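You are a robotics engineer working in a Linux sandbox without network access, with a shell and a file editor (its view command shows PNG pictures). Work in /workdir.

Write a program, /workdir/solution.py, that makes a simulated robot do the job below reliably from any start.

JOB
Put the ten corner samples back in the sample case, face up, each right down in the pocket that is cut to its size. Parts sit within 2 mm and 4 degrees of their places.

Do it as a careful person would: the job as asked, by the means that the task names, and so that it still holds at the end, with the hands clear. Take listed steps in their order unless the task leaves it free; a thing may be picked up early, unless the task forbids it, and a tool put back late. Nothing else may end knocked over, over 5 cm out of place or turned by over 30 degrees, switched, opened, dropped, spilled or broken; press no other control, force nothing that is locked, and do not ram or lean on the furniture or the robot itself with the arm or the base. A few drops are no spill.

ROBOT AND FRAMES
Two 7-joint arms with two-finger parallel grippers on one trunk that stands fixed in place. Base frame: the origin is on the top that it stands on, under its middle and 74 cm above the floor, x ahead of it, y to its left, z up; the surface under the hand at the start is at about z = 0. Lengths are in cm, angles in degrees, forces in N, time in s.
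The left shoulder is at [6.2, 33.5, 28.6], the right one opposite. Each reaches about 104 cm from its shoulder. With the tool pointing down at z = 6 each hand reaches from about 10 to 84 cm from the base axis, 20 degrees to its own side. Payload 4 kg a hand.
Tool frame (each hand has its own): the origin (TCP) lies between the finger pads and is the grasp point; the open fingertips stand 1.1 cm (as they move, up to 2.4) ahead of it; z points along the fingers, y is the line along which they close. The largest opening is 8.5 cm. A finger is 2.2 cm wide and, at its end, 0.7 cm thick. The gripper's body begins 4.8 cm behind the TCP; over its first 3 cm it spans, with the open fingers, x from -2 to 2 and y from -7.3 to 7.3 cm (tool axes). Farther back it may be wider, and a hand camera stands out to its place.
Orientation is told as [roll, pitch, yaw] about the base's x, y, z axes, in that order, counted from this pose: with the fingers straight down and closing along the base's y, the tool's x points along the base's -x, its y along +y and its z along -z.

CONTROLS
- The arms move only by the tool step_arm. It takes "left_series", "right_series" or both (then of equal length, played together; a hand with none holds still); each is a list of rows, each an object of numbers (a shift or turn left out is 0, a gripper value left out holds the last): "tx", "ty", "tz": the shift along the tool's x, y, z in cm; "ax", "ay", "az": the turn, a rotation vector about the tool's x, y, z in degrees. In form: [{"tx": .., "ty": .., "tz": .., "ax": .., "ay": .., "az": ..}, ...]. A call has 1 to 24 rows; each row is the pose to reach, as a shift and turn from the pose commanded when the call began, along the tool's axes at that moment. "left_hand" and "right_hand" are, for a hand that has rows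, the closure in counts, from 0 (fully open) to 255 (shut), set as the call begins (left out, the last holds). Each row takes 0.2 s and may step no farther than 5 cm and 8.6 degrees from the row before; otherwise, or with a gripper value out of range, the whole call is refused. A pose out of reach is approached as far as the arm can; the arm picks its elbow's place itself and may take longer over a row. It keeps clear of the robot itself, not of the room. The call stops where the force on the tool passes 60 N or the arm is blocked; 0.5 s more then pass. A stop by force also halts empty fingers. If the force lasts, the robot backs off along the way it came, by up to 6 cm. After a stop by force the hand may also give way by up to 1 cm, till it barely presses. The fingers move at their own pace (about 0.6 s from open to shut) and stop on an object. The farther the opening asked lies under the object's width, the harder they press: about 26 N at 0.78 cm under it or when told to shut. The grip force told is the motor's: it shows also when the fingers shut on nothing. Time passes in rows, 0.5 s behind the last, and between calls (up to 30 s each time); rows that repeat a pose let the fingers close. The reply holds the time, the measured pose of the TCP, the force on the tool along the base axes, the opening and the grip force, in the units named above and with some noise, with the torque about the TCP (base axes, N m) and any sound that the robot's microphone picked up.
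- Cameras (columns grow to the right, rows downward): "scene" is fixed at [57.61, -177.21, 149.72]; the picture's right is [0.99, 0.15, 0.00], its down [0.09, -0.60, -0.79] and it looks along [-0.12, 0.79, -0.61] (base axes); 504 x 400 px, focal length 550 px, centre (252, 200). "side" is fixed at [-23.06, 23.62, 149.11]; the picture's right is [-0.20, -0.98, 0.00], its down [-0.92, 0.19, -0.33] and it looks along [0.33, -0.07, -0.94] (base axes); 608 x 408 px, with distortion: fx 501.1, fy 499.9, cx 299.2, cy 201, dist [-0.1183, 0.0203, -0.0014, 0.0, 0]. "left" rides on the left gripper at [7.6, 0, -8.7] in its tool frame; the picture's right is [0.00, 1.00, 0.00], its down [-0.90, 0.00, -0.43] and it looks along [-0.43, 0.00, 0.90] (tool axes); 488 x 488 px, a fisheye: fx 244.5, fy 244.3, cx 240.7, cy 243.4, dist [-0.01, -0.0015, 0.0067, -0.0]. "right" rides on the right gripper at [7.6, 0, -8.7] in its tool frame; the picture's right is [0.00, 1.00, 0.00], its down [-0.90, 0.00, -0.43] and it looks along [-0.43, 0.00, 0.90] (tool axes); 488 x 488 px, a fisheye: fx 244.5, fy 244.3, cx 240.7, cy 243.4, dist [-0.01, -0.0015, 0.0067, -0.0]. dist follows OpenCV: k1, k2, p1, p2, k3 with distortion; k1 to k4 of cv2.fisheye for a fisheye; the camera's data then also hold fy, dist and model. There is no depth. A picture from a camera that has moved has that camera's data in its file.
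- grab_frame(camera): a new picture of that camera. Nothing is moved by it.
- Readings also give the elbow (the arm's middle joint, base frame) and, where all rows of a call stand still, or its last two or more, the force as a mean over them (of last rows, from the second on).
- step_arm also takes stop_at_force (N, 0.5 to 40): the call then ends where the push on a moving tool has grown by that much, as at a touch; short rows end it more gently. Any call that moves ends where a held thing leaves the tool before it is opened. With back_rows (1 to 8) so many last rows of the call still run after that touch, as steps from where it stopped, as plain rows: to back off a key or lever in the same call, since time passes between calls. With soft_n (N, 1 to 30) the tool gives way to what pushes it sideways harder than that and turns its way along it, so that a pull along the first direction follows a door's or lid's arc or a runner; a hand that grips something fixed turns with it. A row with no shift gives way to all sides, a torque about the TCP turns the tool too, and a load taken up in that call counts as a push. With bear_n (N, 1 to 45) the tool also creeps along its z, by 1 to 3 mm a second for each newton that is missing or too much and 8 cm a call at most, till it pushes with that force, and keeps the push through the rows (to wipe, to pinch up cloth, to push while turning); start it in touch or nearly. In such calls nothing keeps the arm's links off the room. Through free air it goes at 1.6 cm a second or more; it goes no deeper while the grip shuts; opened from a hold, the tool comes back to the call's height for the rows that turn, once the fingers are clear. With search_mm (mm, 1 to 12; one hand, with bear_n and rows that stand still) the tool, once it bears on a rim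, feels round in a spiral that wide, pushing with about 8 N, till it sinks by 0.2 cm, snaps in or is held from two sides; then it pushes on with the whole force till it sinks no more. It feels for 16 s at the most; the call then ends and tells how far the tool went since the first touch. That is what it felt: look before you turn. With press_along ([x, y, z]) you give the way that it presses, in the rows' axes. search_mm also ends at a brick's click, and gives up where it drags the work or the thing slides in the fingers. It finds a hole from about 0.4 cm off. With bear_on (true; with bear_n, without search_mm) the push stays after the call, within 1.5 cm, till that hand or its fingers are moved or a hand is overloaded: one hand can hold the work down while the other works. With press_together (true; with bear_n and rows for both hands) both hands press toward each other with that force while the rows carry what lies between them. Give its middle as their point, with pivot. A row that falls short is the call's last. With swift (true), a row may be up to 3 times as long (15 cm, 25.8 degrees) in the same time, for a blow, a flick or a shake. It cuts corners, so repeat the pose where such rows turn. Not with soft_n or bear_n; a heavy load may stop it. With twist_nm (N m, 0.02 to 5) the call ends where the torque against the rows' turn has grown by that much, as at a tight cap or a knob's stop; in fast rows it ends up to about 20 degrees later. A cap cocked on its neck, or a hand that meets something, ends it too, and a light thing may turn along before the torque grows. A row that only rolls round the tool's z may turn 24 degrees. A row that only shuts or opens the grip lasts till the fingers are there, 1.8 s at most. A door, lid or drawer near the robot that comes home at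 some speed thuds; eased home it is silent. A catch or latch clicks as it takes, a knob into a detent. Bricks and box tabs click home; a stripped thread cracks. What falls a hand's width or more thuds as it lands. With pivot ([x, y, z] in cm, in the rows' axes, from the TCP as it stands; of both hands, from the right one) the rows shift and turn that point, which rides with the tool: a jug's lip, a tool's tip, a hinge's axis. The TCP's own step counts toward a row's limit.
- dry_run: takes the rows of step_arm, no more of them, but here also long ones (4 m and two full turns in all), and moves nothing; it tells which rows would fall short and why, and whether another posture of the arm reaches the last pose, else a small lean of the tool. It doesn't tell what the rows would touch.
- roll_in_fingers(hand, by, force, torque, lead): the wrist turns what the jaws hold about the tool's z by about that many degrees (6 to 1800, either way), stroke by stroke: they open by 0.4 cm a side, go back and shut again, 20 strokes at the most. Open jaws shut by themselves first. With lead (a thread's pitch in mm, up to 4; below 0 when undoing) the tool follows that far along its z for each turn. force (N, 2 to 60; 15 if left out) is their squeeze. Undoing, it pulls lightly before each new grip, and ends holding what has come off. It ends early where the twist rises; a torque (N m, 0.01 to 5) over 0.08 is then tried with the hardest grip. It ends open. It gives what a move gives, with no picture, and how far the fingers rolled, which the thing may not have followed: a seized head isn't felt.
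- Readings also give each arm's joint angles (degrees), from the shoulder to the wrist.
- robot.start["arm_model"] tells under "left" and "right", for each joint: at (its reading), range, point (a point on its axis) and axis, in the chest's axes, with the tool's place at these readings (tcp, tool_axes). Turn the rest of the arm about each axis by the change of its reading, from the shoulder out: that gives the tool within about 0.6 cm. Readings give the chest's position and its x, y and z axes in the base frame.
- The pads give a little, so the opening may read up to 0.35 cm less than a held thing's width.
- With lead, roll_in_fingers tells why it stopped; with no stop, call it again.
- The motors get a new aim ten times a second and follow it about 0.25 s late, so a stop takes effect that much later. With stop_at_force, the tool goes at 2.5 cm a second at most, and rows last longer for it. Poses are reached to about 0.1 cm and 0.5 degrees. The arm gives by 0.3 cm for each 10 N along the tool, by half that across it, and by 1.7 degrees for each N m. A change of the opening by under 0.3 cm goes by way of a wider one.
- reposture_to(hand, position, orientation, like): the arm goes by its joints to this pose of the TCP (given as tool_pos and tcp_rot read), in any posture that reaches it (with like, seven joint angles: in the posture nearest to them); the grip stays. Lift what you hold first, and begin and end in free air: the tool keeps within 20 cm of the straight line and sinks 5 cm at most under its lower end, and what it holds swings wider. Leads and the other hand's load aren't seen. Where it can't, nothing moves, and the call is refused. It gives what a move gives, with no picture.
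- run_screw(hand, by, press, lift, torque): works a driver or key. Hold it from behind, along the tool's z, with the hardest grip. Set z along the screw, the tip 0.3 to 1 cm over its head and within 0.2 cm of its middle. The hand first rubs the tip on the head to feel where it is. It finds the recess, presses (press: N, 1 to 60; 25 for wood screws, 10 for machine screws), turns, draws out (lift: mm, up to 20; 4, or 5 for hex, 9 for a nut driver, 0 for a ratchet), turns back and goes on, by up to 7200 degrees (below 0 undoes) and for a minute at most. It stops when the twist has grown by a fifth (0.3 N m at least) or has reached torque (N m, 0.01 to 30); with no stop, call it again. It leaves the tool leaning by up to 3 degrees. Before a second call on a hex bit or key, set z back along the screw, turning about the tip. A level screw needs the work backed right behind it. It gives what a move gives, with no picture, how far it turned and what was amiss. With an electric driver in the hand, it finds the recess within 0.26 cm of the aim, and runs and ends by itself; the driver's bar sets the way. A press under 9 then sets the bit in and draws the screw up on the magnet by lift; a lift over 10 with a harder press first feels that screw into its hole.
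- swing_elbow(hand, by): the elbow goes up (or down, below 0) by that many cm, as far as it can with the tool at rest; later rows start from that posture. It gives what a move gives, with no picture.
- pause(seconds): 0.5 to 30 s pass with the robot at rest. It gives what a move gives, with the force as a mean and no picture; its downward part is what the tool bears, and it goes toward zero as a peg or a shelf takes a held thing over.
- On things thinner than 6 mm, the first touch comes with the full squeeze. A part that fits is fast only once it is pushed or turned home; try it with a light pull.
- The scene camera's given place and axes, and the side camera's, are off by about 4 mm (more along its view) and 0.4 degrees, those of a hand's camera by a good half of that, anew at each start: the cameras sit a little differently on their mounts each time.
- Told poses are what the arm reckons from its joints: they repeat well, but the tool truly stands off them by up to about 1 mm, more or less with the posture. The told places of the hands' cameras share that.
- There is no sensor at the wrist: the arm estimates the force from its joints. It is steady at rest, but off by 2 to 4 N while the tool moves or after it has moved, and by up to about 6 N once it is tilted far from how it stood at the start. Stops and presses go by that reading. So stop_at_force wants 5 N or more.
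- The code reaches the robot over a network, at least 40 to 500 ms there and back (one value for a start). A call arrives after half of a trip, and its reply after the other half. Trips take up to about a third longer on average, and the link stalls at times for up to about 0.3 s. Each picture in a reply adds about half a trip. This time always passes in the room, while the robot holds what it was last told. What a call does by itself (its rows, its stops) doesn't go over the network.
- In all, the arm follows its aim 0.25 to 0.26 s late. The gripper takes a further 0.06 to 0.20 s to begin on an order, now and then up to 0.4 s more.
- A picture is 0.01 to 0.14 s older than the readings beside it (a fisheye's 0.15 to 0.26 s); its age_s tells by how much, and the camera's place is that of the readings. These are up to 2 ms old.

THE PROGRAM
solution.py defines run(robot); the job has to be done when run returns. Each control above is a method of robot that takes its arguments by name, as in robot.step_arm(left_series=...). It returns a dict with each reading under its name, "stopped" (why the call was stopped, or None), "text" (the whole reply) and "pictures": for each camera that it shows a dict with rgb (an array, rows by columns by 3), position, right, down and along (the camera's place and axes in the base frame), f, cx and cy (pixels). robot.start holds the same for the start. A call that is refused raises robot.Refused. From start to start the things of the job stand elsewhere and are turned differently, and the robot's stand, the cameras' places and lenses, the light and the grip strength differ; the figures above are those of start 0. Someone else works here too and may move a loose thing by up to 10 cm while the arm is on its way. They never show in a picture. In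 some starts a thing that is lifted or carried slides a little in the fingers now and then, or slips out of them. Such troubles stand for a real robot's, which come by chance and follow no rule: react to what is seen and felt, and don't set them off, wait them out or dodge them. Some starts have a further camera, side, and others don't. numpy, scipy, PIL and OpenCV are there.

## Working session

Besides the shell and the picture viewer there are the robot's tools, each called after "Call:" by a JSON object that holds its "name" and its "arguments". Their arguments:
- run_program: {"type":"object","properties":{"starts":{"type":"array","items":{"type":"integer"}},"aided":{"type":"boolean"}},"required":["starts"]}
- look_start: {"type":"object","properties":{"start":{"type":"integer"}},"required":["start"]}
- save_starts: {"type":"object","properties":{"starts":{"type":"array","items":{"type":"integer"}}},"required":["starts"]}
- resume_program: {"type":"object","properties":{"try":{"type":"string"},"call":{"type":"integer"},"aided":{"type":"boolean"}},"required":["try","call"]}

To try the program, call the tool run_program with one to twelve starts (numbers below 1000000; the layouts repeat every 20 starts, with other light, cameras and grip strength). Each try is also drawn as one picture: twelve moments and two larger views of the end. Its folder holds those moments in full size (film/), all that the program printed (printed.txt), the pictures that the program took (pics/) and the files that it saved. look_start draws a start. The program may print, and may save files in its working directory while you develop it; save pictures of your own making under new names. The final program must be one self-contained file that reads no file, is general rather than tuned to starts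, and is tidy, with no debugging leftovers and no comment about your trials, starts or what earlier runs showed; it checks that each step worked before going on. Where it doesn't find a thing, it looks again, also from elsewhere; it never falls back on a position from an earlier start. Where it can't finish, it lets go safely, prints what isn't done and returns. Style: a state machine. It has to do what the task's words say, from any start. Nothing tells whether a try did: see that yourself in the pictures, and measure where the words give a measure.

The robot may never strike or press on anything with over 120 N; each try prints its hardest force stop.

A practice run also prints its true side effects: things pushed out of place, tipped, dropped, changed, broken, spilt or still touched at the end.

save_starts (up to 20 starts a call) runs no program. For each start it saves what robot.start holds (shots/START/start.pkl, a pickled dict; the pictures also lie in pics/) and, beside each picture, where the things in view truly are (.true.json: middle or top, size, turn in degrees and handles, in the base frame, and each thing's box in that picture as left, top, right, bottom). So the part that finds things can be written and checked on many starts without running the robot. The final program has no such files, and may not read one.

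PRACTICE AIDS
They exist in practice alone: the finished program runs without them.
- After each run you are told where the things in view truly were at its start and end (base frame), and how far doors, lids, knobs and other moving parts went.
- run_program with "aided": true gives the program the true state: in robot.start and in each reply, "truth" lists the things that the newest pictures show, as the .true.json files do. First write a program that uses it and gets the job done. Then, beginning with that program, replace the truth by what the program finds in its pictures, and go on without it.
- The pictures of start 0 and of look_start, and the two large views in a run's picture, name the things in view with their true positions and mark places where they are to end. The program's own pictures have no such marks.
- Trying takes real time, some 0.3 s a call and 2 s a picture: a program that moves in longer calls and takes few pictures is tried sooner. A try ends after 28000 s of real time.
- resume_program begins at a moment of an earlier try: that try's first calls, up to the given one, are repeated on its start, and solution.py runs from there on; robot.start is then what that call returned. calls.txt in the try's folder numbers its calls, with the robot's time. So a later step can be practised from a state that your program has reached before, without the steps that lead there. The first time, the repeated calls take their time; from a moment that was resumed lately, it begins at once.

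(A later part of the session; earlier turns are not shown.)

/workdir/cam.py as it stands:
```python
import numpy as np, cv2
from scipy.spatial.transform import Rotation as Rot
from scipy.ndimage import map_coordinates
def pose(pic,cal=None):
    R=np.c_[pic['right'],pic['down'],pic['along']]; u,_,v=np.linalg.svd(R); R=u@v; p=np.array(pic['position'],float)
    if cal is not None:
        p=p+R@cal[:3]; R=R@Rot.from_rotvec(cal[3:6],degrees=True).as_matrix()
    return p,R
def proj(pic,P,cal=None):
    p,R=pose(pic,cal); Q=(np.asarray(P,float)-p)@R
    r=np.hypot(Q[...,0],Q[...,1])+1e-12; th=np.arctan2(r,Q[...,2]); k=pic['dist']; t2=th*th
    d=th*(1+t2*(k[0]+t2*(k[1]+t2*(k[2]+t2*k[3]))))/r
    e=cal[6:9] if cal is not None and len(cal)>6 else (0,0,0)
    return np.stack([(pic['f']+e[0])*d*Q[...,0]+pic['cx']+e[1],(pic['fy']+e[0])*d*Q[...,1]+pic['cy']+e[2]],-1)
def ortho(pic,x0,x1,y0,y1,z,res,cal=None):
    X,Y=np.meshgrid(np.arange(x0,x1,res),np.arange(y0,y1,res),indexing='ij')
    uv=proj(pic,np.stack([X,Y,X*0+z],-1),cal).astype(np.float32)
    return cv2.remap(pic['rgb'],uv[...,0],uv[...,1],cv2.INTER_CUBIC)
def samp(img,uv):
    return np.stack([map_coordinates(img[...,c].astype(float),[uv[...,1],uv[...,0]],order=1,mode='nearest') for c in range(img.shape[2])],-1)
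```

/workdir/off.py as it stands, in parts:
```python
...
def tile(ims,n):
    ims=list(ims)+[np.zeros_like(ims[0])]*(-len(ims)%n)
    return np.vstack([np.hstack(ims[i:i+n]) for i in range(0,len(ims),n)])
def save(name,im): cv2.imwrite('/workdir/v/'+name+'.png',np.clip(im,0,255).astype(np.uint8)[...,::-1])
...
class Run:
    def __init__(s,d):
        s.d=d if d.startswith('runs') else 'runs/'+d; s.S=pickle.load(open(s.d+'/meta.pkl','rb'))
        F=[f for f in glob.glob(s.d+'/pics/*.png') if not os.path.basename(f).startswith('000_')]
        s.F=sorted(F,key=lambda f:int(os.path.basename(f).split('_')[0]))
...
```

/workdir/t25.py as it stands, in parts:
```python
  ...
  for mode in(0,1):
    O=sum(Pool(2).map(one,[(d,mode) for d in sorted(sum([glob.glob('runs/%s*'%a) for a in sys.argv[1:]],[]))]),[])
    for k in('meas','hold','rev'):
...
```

Call:
{"name": "run_program", "arguments": {"starts": [101,122,143,164,185,206,227,248,269,290]}}

```text
start 101: the program ran to its end; ended at 1167 s after 957 calls; force stops 0; side effects: none; picture: runs/017_start101/film.png
truly, at the start (base frame, cm): gilt corner sample middle [30.0, -31.4, 2.0], turned 178.0 degrees; walnut corner sample middle [42.5, 15.5, 1.9], turned -135.0 degrees; black corner sample middle [42.3, 28.6, 2.0], turned -77.0 degrees; oak corner sample middle [38.5, -45.0, 1.8], turned -45.0 degrees; silver corner sample middle [25.3, 32.6, 1.8], turned -65.0 degrees; red corner sample middle [29.3, 15.7, 1.9], turned -135.0 degrees; white corner sample middle [49.6, -32.9, 1.8], turned -98.0 degrees; blue corner sample middle [53.1, -43.4, 1.8], turned 30.0 degrees; green corner sample middle [60.3, 21.8, 1.1], turned 165.0 degrees; cherry corner sample middle [20.9, -45.0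, 2.0], turned 2.0 degrees; sample case middle [37.5, -8.0, 1.8], turned -90.0 degrees; sample case leaflet middle [64.5, -8.0, 13.3], turned -90.0 degrees; cream work board middle [37.5, -8.0, 0.5], turned -90.0 degrees
truly, at the end (base frame, cm): gilt corner sample middle [43.2, 1.0, 3.0], turned -135.0 degrees; walnut corner sample middle [43.1, -5.4, 2.9], turned -136.0 degrees; black corner sample middle [43.1, -11.2, 3.0], turned -134.0 degrees; oak corner sample middle [43.1, -16.7, 2.8], turned -135.0 degrees; silver corner sample middle [43.1, -21.4, 2.8], turned -135.0 degrees; red corner sample middle [30.7, 2.1, 2.9], turned -135.0 degrees; white corner sample middle [30.7, -4.0, 2.8], turned -135.0 degrees; blue corner sample middle [30.7, -9.5, 2.8], turned -136.0 degrees; green corner sample middle [30.8, -14.6, 3.0], turned -135.0 degrees; cherry corner sample middle [30.7, -19.3, 3.0], turned -136.0 degrees; sketchbook middle [27.0, 83.0, 14.7], turned -2.0 degrees; sample case middle [37.5, -8.0, 1.8], turned -90.0 degrees; cream work board middle [37.5, -8.0, 0.5], turned -90.0 degrees
truly, parts that move: screw press platen slides from 0 (shut) to 60 (open) mm: 0 at the start, 0 to 0 on the way, 0 at the end
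All samples are in their pockets.

start 122: the program ran to its end; ended at 1447 s after 991 calls; force stops 0; side effects: none; picture: runs/017_start122/film.png
truly, at the start (base frame, cm): gilt corner sample middle [29.3, -31.5, 2.0], turned 45.0 degrees; walnut corner sample middle [42.5, 15.5, 1.9], turned -135.0 degrees; black corner sample middle [38.5, 29.0, 2.0], turned -45.0 degrees; oak corner sample middle [38.5, -45.0, 1.8], turned -45.0 degrees; silver corner sample middle [24.2, 38.1, 1.8], turned 49.0 degrees; red corner sample middle [29.3, 15.7, 1.9], turned -135.0 degrees; white corner sample middle [42.5, -31.7, 1.8], turned 45.0 degrees; blue corner sample middle [53.8, -44.8, 1.8], turned -44.0 degrees; green corner sample middle [58.4, 18.6, 1.6], turned -133.0 degrees; cherry corner sample middle [25.9, -54.7, 1.5], turned -168.0 degrees; sample case middle [37.5, -8.0, 1.8], turned -90.0 degrees; sample case leaflet middle [65.2, -13.0, 13.3], turned -90.0 degrees; cream work board middle [37.5, -8.0, 0.5], turned -90.0 degrees
truly, at the end (base frame, cm): gilt corner sample middle [43.1, 1.0, 3.0], turned -135.0 degrees; walnut corner sample middle [43.1, -5.4, 2.9], turned -135.0 degrees; black corner sample middle [43.2, -11.3, 3.0], turned -135.0 degrees; oak corner sample middle [43.1, -16.6, 2.8], turned -135.0 degrees; silver corner sample middle [43.1, -21.5, 2.8], turned -135.0 degrees; red corner sample middle [30.7, 2.1, 2.9], turned -135.0 degrees; white corner sample middle [30.7, -3.9, 2.8], turned -135.0 degrees; blue corner sample middle [30.7, -9.5, 2.8], turned -135.0 degrees; green corner sample middle [30.6, -14.7, 3.0], turned -135.0 degrees; cherry corner sample middle [30.8, -19.3, 3.0], turned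 -135.0 degrees; sketchbook middle [27.0, 83.0, 14.7], turned -2.0 degrees; sample case middle [37.5, -8.0, 1.8], turned -90.0 degrees; cream work board middle [37.5, -8.0, 0.5], turned -90.0 degrees
truly, parts that move: screw press platen slides from 0 (shut) to 60 (open) mm: 0 at the start, 0 to 0 on the way, 0 at the end
CARRY: the blue sample has slipped
All samples are in their pockets.

start 143: the program ran to its end; ended at 1235 s after 871 calls; force stops 0; side effects: none; picture: runs/017_start143/film.png
truly, at the start (base frame, cm): gilt corner sample middle [29.3, -26.5, 2.0], turned 45.0 degrees; walnut corner sample middle [42.5, 20.5, 1.9], turned -135.0 degrees; black corner sample middle [38.5, 34.0, 2.0], turned -45.0 degrees; oak corner sample middle [38.5, -40.0, 1.8], turned -45.0 degrees; silver corner sample middle [25.0, 36.3, 1.8], turned -73.0 degrees; red corner sample middle [29.3, 20.7, 1.9], turned -135.0 degrees; white corner sample middle [42.5, -26.7, 1.8], turned 45.0 degrees; blue corner sample middle [53.6, -39.9, 1.8], turned -68.0 degrees; green corner sample middle [56.5, 34.9, 1.6], turned -176.0 degrees; cherry corner sample middle [19.9, -39.3, 1.6], turned 74.0 degrees; sample case middle [37.5, -3.0, 1.8], turned -90.0 degrees; cream work board middle [37.5, -3.0, 0.5], turned -90.0 degrees; sample case leaflet middle [65.0, 0.1, 13.3], turned -90.0 degrees
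truly, at the end (base frame, cm): gilt corner sample middle [43.0, 6.0, 3.0], turned -135.0 degrees; walnut corner sample middle [43.1, -0.4, 2.9], turned -136.0 degrees; black corner sample middle [43.1, -6.2, 3.0], turned -135.0 degrees; oak corner sample middle [43.1, -11.6, 2.8], turned -135.0 degrees; silver corner sample middle [43.1, -16.5, 2.8], turned -135.0 degrees; red corner sample middle [30.7, 7.2, 2.9], turned -135.0 degrees; white corner sample middle [30.7, 1.1, 2.8], turned -135.0 degrees; blue corner sample middle [30.7, -4.5, 2.8], turned -135.0 degrees; green corner sample middle [30.7, -9.6, 3.0], turned -134.0 degrees; cherry corner sample middle [30.7, -14.2, 3.0], turned -135.0 degrees
truly, parts that move: screw press platen slides from 0 (shut) to 60 (open) mm: 0 at the start, 0 to 0 on the way, 0 at the end
MEASURE: the walnut sample needs a closer look
All samples are in their pockets.

start 164: the program ran to its end; ended at 1500 s after 977 calls; force stops 0; side effects: none; picture: runs/017_start164/film.png
truly, at the start (base frame, cm): gilt corner sample middle [29.3, -31.5, 2.0], turned 45.0 degrees; walnut corner sample middle [42.5, 15.5, 1.9], turned -135.0 degrees; black corner sample middle [41.5, 29.7, 2.0], turned -101.0 degrees; oak corner sample middle [38.5, -45.0, 1.8], turned -45.0 degrees; silver corner sample middle [23.9, 38.7, 1.3], turned 32.0 degrees; red corner sample middle [29.3, 15.7, 1.9], turned -135.0 degrees; white corner sample middle [42.6, -33.0, 1.8], turned 4.0 degrees; blue corner sample middle [51.5, -50.6, 1.8], turned -63.0 degrees; green corner sample middle [53.8, 28.2, 2.0], turned -72.0 degrees; cherry corner sample middle [19.7, -51.7, 1.8], turned -96.0 degrees; sample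 case middle [37.5, -8.0, 1.8], turned -90.0 degrees; sample case leaflet middle [64.5, -8.0, 13.3], turned -90.0 degrees; cream work board middle [37.5, -8.0, 0.5], turned -90.0 degrees
truly, at the end (base frame, cm): gilt corner sample middle [43.1, 1.0, 3.0], turned -135.0 degrees; walnut corner sample middle [43.1, -5.4, 2.9], turned -135.0 degrees; black corner sample middle [43.2, -11.2, 3.0], turned -135.0 degrees; oak corner sample middle [43.1, -16.6, 2.8], turned -135.0 degrees; silver corner sample middle [43.1, -21.6, 2.8], turned -135.0 degrees; red corner sample middle [30.7, 2.1, 2.9], turned -135.0 degrees; white corner sample middle [30.8, -4.0, 2.8], turned -135.0 degrees; blue corner sample middle [30.7, -9.5, 2.8], turned -135.0 degrees; green corner sample middle [30.7, -14.7, 3.0], turned -135.0 degrees; cherry corner sample middle [30.7, -19.3, 3.0], turned -135.0 degrees; sketchbook middle [27.0, 83.0, 14.7], turned -2.0 degrees; sample case middle [37.5, -8.0, 1.8], turned -90.0 degrees; cream work board middle [37.5, -8.0, 0.5], turned -90.0 degrees
truly, parts that move: screw press platen slides from 0 (shut) to 60 (open) mm: 0 at the start, 0 to 0 on the way, 0 at the end
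CARRY: the silver sample was sliding out of the fingers
All samples are in their pockets.

start 185: the program ran to its end; ended at 1256 s after 987 calls; force stops 0; side effects: none; picture: runs/017_start185/film.png
truly, at the start (base frame, cm): gilt corner sample middle [29.3, -31.5, 2.0], turned 45.0 degrees; walnut corner sample middle [52.5, 20.7, 1.6], turned 179.0 degrees; black corner sample middle [38.5, 29.0, 2.0], turned -45.0 degrees; oak corner sample middle [38.5, -45.0, 1.8], turned -45.0 degrees; silver corner sample middle [22.4, 28.9, 1.8], turned 165.0 degrees; red corner sample middle [32.2, 16.4, 1.9], turned -81.0 degrees; white corner sample middle [42.5, -31.7, 1.8], turned 45.0 degrees; blue corner sample middle [53.8, -37.5, 1.8], turned -7.0 degrees; green corner sample middle [55.1, 36.8, 2.0], turned 73.0 degrees; cherry corner sample middle [25.9, -53.1, 1.6], turned 18.0 degrees; sample case leaflet middle [64.5, -8.0, 13.3], turned -90.0 degrees; sample case middle [37.5, -8.0, 1.8], turned -90.0 degrees; cream work board middle [37.5, -8.0, 0.5], turned -90.0 degrees
truly, at the end (base frame, cm): gilt corner sample middle [43.2, 1.0, 3.0], turned -135.0 degrees; walnut corner sample middle [43.1, -5.4, 2.9], turned -136.0 degrees; black corner sample middle [43.1, -11.2, 3.0], turned -135.0 degrees; oak corner sample middle [43.0, -16.6, 2.8], turned -135.0 degrees; silver corner sample middle [43.1, -21.5, 2.8], turned -135.0 degrees; red corner sample middle [30.7, 2.1, 2.9], turned -135.0 degrees; white corner sample middle [30.8, -4.0, 2.8], turned -135.0 degrees; blue corner sample middle [30.7, -9.5, 2.8], turned -135.0 degrees; green corner sample middle [30.6, -14.6, 3.0], turned -135.0 degrees; cherry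 corner sample middle [30.7, -19.2, 3.0], turned -135.0 degrees; sketchbook middle [27.0, 83.0, 14.7], turned -2.0 degrees; sample case middle [37.5, -8.0, 1.8], turned -90.0 degrees; cream work board middle [37.5, -8.0, 0.5], turned -90.0 degrees
truly, parts that move: screw press platen slides from 0 (shut) to 60 (open) mm: 0 at the start, 0 to 0 on the way, 0 at the end
CARRY: the gilt sample has slipped
CARRY: the white sample has slipped
CARRY: the oak sample has slipped
CARRY: the silver sample has slipped
All samples are in their pockets.

start 206: the program ran to its end; ended at 1074 s after 876 calls; force stops 0; side effects: none; picture: runs/017_start206/film.png
truly, at the start (base frame, cm): gilt corner sample middle [29.3, -26.5, 2.0], turned 45.0 degrees; walnut corner sample middle [42.5, 20.5, 1.9], turned -135.0 degrees; black corner sample middle [38.5, 34.0, 2.0], turned -45.0 degrees; oak corner sample middle [38.5, -40.0, 1.8], turned -45.0 degrees; silver corner sample middle [24.9, 38.6, 1.4], turned -81.0 degrees; red corner sample middle [29.3, 20.7, 1.9], turned -135.0 degrees; white corner sample middle [43.6, -26.0, 1.8], turned 78.0 degrees; blue corner sample middle [53.7, -46.6, 1.8], turned 14.0 degrees; green corner sample middle [50.9, 33.8, 2.0], turned -148.0 degrees; cherry corner sample middle [22.8, -42.1, 2.0], turned -70.0 degrees; sample case leaflet middle [64.5, -3.0, 13.3], turned -90.0 degrees; sample case middle [37.5, -3.0, 1.8], turned -90.0 degrees; cream work board middle [37.5, -3.0, 0.5], turned -90.0 degrees
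truly, at the end (base frame, cm): gilt corner sample middle [43.1, 5.9, 3.0], turned -135.0 degrees; walnut corner sample middle [43.1, -0.4, 2.9], turned -135.0 degrees; black corner sample middle [43.2, -6.2, 3.0], turned -135.0 degrees; oak corner sample middle [43.1, -11.6, 2.8], turned -135.0 degrees; silver corner sample middle [43.1, -16.5, 2.8], turned -135.0 degrees; red corner sample middle [30.7, 7.1, 2.9], turned -135.0 degrees; white corner sample middle [30.7, 1.0, 2.8], turned -134.0 degrees; blue corner sample middle [30.7, -4.5, 2.8], turned -135.0 degrees; green corner sample middle [30.7, -9.7, 3.0], turned -134.0 degrees; cherry corner sample middle [30.7, -14.3, 3.0], turned -135.0 degrees; sketchbook middle [27.0, 88.0, 14.7], turned -2.0 degrees
PICK: the black sample has moved
MEASURE: the black sample needs a closer look
All samples are in their pockets.

start 227: the program ran to its end; ended at 1345 s after 908 calls; force stops 0; side effects: none; picture: runs/017_start227/film.png
truly, at the start (base frame, cm): gilt corner sample middle [29.3, -31.5, 2.0], turned 45.0 degrees; walnut corner sample middle [46.6, 16.1, 1.9], turned -12.0 degrees; black corner sample middle [38.5, 29.0, 2.0], turned -45.0 degrees; oak corner sample middle [38.5, -45.0, 1.8], turned -45.0 degrees; silver corner sample middle [18.1, 28.3, 1.6], turned -114.0 degrees; red corner sample middle [29.3, 15.7, 1.9], turned -135.0 degrees; white corner sample middle [43.2, -32.3, 1.8], turned 180.0 degrees; blue corner sample middle [51.0, -42.6, 1.8], turned -139.0 degrees; green corner sample middle [49.5, 29.0, 2.0], turned -45.0 degrees; cherry corner sample middle [23.0, -55.3, 1.5], turned -168.0 degrees; sample case middle [37.5, -8.0, 1.8], turned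 -90.0 degrees; sample case leaflet middle [64.5, -8.0, 13.3], turned -90.0 degrees; cream work board middle [37.5, -8.0, 0.5], turned -90.0 degrees
truly, at the end (base frame, cm): gilt corner sample middle [43.1, 1.0, 3.0], turned -136.0 degrees; walnut corner sample middle [43.1, -5.4, 2.9], turned -136.0 degrees; black corner sample middle [43.1, -11.2, 3.0], turned -135.0 degrees; oak corner sample middle [43.1, -16.6, 2.8], turned -135.0 degrees; silver corner sample middle [43.1, -21.5, 2.8], turned -135.0 degrees; red corner sample middle [30.7, 2.2, 2.9], turned -135.0 degrees; white corner sample middle [30.7, -4.0, 2.8], turned -135.0 degrees; blue corner sample middle [30.7, -9.6, 2.8], turned -135.0 degrees; green corner sample middle [30.7, -14.7, 3.0], turned -135.0 degrees; cherry corner sample middle [30.8, -19.3, 3.0], turned -135.0 degrees; sketchbook middle [27.0, 83.0, 14.7], turned -2.0 degrees; sample case middle [37.5, -8.0, 1.8], turned -90.0 degrees; cream work board middle [37.5, -8.0, 0.5], turned -90.0 degrees
truly, parts that move: screw press platen slides from 0 (shut) to 60 (open) mm: 0 at the start, 0 to 0 on the way, 0 at the end
PICK: the red sample has slipped
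PICK: the fingers met something beside the white sample
MEASURE: the white sample needs a closer look
PICK: the oak sample has slipped
MEASURE: the silver sample needs a closer look
All samples are in their pockets.

start 248: the program ran to its end; ended at 1162 s after 970 calls; force stops 0; side effects: none; picture: runs/017_start248/film.png
truly, at the start (base frame, cm): gilt corner sample middle [29.3, -26.5, 2.0], turned 45.0 degrees; walnut corner sample middle [42.5, 20.5, 1.9], turned -135.0 degrees; black corner sample middle [38.5, 34.0, 2.0], turned -45.0 degrees; oak corner sample middle [38.5, -40.0, 1.8], turned -45.0 degrees; silver corner sample middle [23.3, 39.8, 1.9], turned -48.0 degrees; red corner sample middle [23.4, 25.8, 1.9], turned -116.0 degrees; white corner sample middle [42.5, -26.7, 1.8], turned 45.0 degrees; blue corner sample middle [49.5, -40.0, 1.8], turned -45.0 degrees; green corner sample middle [54.0, 37.7, 2.0], turned -81.0 degrees; cherry corner sample middle [23.4, -42.9, 2.0], turned 65.0 degrees; sample case leaflet middle [64.5, -3.0, 13.3], turned -90.0 degrees; sample case middle [37.5, -3.0, 1.8], turned -90.0 degrees; cream work board middle [37.5, -3.0, 0.5], turned -90.0 degrees
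truly, at the end (base frame, cm): gilt corner sample middle [43.1, 6.0, 3.0], turned -135.0 degrees; walnut corner sample middle [43.1, -0.4, 2.9], turned -135.0 degrees; black corner sample middle [43.1, -6.2, 3.0], turned -135.0 degrees; oak corner sample middle [43.2, -11.6, 2.8], turned -135.0 degrees; silver corner sample middle [43.1, -16.5, 2.8], turned -135.0 degrees; red corner sample middle [30.7, 7.1, 2.9], turned -135.0 degrees; white corner sample middle [30.7, 1.0, 2.8], turned -134.0 degrees; blue corner sample middle [30.7, -4.6, 2.8], turned -135.0 degrees; green corner sample middle [30.7, -9.7, 3.0], turned -135.0 degrees; cherry corner sample middle [30.7, -14.3, 3.0], turned -135.0 degrees; sketchbook middle [27.0, 88.0, 14.7], turned -2.0 degrees
PICK: the red sample has moved
MEASURE: the red sample needs a closer look
CHECK: the gilt sample is not right down in its pocket
PLAN: there is no way to grip the silver sample
All samples are in their pockets.

start 269: the program ran to its end; ended at 1671 s after 1163 calls; force stops 0; side effects: none; picture: runs/017_start269/film.png
truly, at the start (base frame, cm): gilt corner sample middle [29.3, -36.5, 2.0], turned 45.0 degrees; walnut corner sample middle [44.0, 14.8, 1.9], turned 95.0 degrees; black corner sample middle [40.9, 29.1, 2.0], turned -66.0 degrees; oak corner sample middle [38.3, -57.0, 1.8], turned 43.0 degrees; silver corner sample middle [25.1, 34.5, 1.4], turned 86.0 degrees; red corner sample middle [29.3, 10.7, 1.9], turned -135.0 degrees; white corner sample middle [45.1, -39.4, 1.8], turned -175.0 degrees; blue corner sample middle [54.2, -45.6, 1.8], turned -1.0 degrees; green corner sample middle [57.1, 17.0, 1.6], turned 18.0 degrees; cherry corner sample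 middle [20.5, -52.1, 1.6], turned 73.0 degrees; sample case leaflet middle [64.9, -14.0, 13.3], turned -90.0 degrees; sample case middle [37.5, -13.0, 1.8], turned -90.0 degrees; cream work board middle [37.5, -13.0, 0.5], turned -90.0 degrees
truly, at the end (base frame, cm): gilt corner sample middle [43.1, -4.0, 3.0], turned -135.0 degrees; walnut corner sample middle [43.2, -10.4, 2.9], turned -135.0 degrees; black corner sample middle [43.1, -16.3, 3.0], turned -135.0 degrees; oak corner sample middle [43.1, -21.7, 2.8], turned -135.0 degrees; silver corner sample middle [43.1, -26.6, 2.8], turned -135.0 degrees; red corner sample middle [30.8, -3.0, 2.9], turned -135.0 degrees; white corner sample middle [30.7, -9.0, 2.8], turned -135.0 degrees; blue corner sample middle [30.8, -14.5, 2.8], turned -135.0 degrees; green corner sample middle [30.7, -19.7, 3.0], turned -135.0 degrees; cherry corner sample middle [30.8, -24.3, 3.0], turned -135.0 degrees; sketchbook middle [27.0, 78.0, 14.7], turned -2.0 degrees; sample case middle [37.6, -13.1, 1.8], turned -90.0 degrees; cream work board middle [37.5, -13.0, 0.5], turned -90.0 degrees; screw press platen middle [57.0, 81.0, 23.4], slid to 0.0 (shut 0.0, open 6.0)
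truly, parts that move: screw press platen slides from 0 (shut) to 60 (open) mm: 0 at the start, 0 to 0 on the way, 0 at the end
PICK: the gilt sample has slipped
CARRY: the gilt sample has slipped
CARRY: the gilt sample has slipped
PICK: the white sample has moved
MEASURE: the white sample needs a closer look
CARRY: the walnut sample was sliding out of the fingers
INSERT: the oak sample does not go into its pocket
All samples are in their pockets.

start 290: the program ran to its end; ended at 1322 s after 909 calls; force stops 0; side effects: none; picture: runs/017_start290/film.png
truly, at the start (base frame, cm): gilt corner sample middle [29.3, -31.5, 2.0], turned 45.0 degrees; walnut corner sample middle [42.5, 15.5, 1.9], turned -135.0 degrees; black corner sample middle [38.5, 29.0, 2.0], turned -45.0 degrees; oak corner sample middle [29.9, -50.0, 1.8], turned -178.0 degrees; silver corner sample middle [21.6, 34.9, 1.4], turned 142.0 degrees; red corner sample middle [26.9, 15.7, 1.9], turned -148.0 degrees; white corner sample middle [42.5, -31.7, 1.8], turned 45.0 degrees; blue corner sample middle [49.5, -45.0, 1.8], turned -45.0 degrees; green corner sample middle [56.5, 26.1, 1.7], turned 39.0 degrees; cherry corner sample middle [18.1, -42.8, 1.5], turned 0.0 degrees; sample case middle [37.5, -8.0, 1.8], turned -90.0 degrees; sample case leaflet middle [64.5, -8.0, 13.3], turned -90.0 degrees; cream work board middle [37.5, -8.0, 0.5], turned -90.0 degrees
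truly, at the end (base frame, cm): gilt corner sample middle [43.1, 1.0, 3.0], turned -135.0 degrees; walnut corner sample middle [43.1, -5.4, 2.9], turned -135.0 degrees; black corner sample middle [43.1, -11.2, 3.0], turned -135.0 degrees; oak corner sample middle [43.1, -16.6, 2.8], turned -135.0 degrees; silver corner sample middle [43.1, -21.5, 2.8], turned -135.0 degrees; red corner sample middle [30.8, 2.1, 2.9], turned -135.0 degrees; white corner sample middle [30.7, -4.0, 2.8], turned -135.0 degrees; blue corner sample middle [30.7, -9.6, 2.8], turned -135.0 degrees; green corner sample middle [30.7, -14.7, 3.0], turned -135.0 degrees; cherry corner sample middle [30.7, -19.2, 3.0], turned -136.0 degrees; sketchbook middle [27.0, 83.0, 14.7], turned -2.0 degrees; sample case middle [37.5, -8.0, 1.8], turned -90.0 degrees; cream work board middle [37.5, -8.0, 0.5], turned -90.0 degrees
truly, parts that move: screw press platen slides from 0 (shut) to 60 (open) mm: 0 at the start, 0 to 0 on the way, 0 at the end
All samples are in their pockets.
```

```bash
cd /workdir && ls runs/017_start269 runs/017_start269/film | head -40; cat ends.py; grep -rl "truly" runs/017_start269 --include=*.txt --include=*.json | head -3
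```

```text
runs/017_start269:
calls.txt
film
film.png
pics
printed.txt
solution.py

runs/017_start269/film:
00_0s.png
01_54s.png
02_100s.png
03_166s.png
04_259s.png
05_412s.png
06_569s.png
07_782s.png
08_963s.png
09_1186s.png
10_1386s.png
11_1671s.png
from cam import *
import pickle
WID=dict(red=2.8,white=2.45,blue=2.1,green=1.75,cherry=1.4,gilt=3,walnut=2.65,black=2.3,oak=1.95,silver=1.6)
S=pickle.load(open('runs/004_start0/shots.pkl','rb'))+pickle.load(open('runs/003_start0/shots.pkl','rb'))
D={s['tag']:s for s in S}
U,V=np.meshgrid(np.arange(-.6,3.6,.014),np.arange(2.8,-.6,-.014))
def rect(pic,P):
    uv=proj(pic,P).astype(np.float32);o=cv2.remap(pic['rgb'],uv[...,0],uv[...,1],cv2.INTER_CUBIC)[...,::-1]
    return (255*(o/255.)**.75).astype(np.uint8)
rows=[]
for n,w in WID.items():
    c=[]
    for s in S:
        for t in s['truth']:
            if t['name'].startswith(n) and t['tilt']==0 and t['centre'][2]<2.2 and s['tag'] not in (n+'_grip',):
                L=t['size'][0];Q=Rot.from_euler('z',t['yaw'],degrees=True).as_matrix();o=np.array([*t['centre'][:2],t['foot_top_z'][0]])-Q@[L/2,L/2,0]
                for k in (0,1):
                    m=o+Q[:,k]*L+Q[:,1-k]*w/2+[0,0,1.5];d=s['pic']['position']-m;r=np.linalg.norm(d);uv=proj(s['pic'],m)
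                    if uv[1]<265 and np.hypot(*(uv-244))<225: c.append((d@Q[:,k]/r/r,len(c),s['pic'],o+Q[:,k]*L,Q[:,1-k]))
    c.sort(reverse=True)
    ims=[rect(p,o+U[...,None]*e+V[...,None]*[0,0,1]) for _,_,p,o,e in c[:2]]
    if n in('white','walnut','black','green','cherry'):
        s=D[n+'_end'];p,R=s['other'];L=7.2 if n in('white','green','cherry') else 8.8
        sg=-1 if n=='green' else 1
        ims[0]=rect(s['pic'],p+np.stack([w+1.9-U,U*0+sg*(L-w/2),3-V],-1)@R.T)
    for im in ims:
        for u in np.arange(0,3.1,.5):
            for v in np.arange(0,2.6,.5): cv2.circle(im,(int((u+.6)/.014),int((2.8-v)/.014)),1,(255,255,0),-1)
    cv2.putText(ims[0],n,(5,15),0,.5,(0,255,255))
    rows.append(np.vstack(ims))
cv2.imwrite('v/a.png',np.vstack([np.hstack(rows[:5]),np.hstack(rows[5:])]))
```

View /workdir/runs/017_start269/film.png

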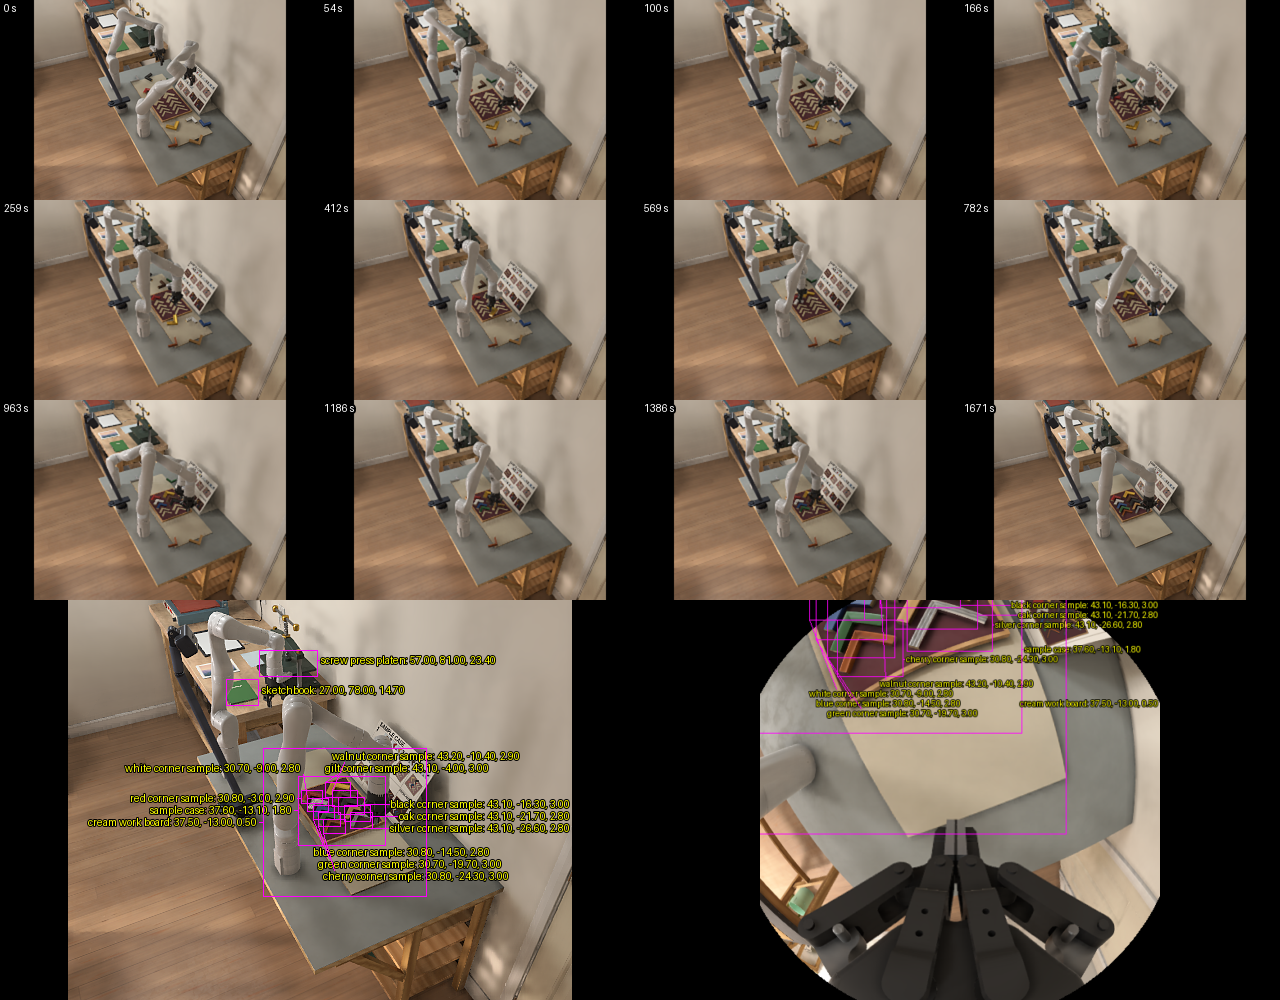

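```bash
cd /workdir && cat > fin.py <<'EOF'
from off import *
ims=[]
for d in sorted(glob.glob('runs/%s*'%sys.argv[1])):
    F=sorted(glob.glob(d+'/pics/*.png'),key=lambda f:int(os.path.basename(f).split('_')[0]))
    im=cv2.resize(cv2.imread(F[-4])[10:420,40:450,::-1],(380,380),interpolation=cv2.INTER_AREA)
    cv2.putText(im,d.split('start')[1],(4,18),0,.6,(0,255,255),2);ims.append(im)
save('a',tile(ims,4))
EOF
python fin.py 017
```

```text
(no output)
```

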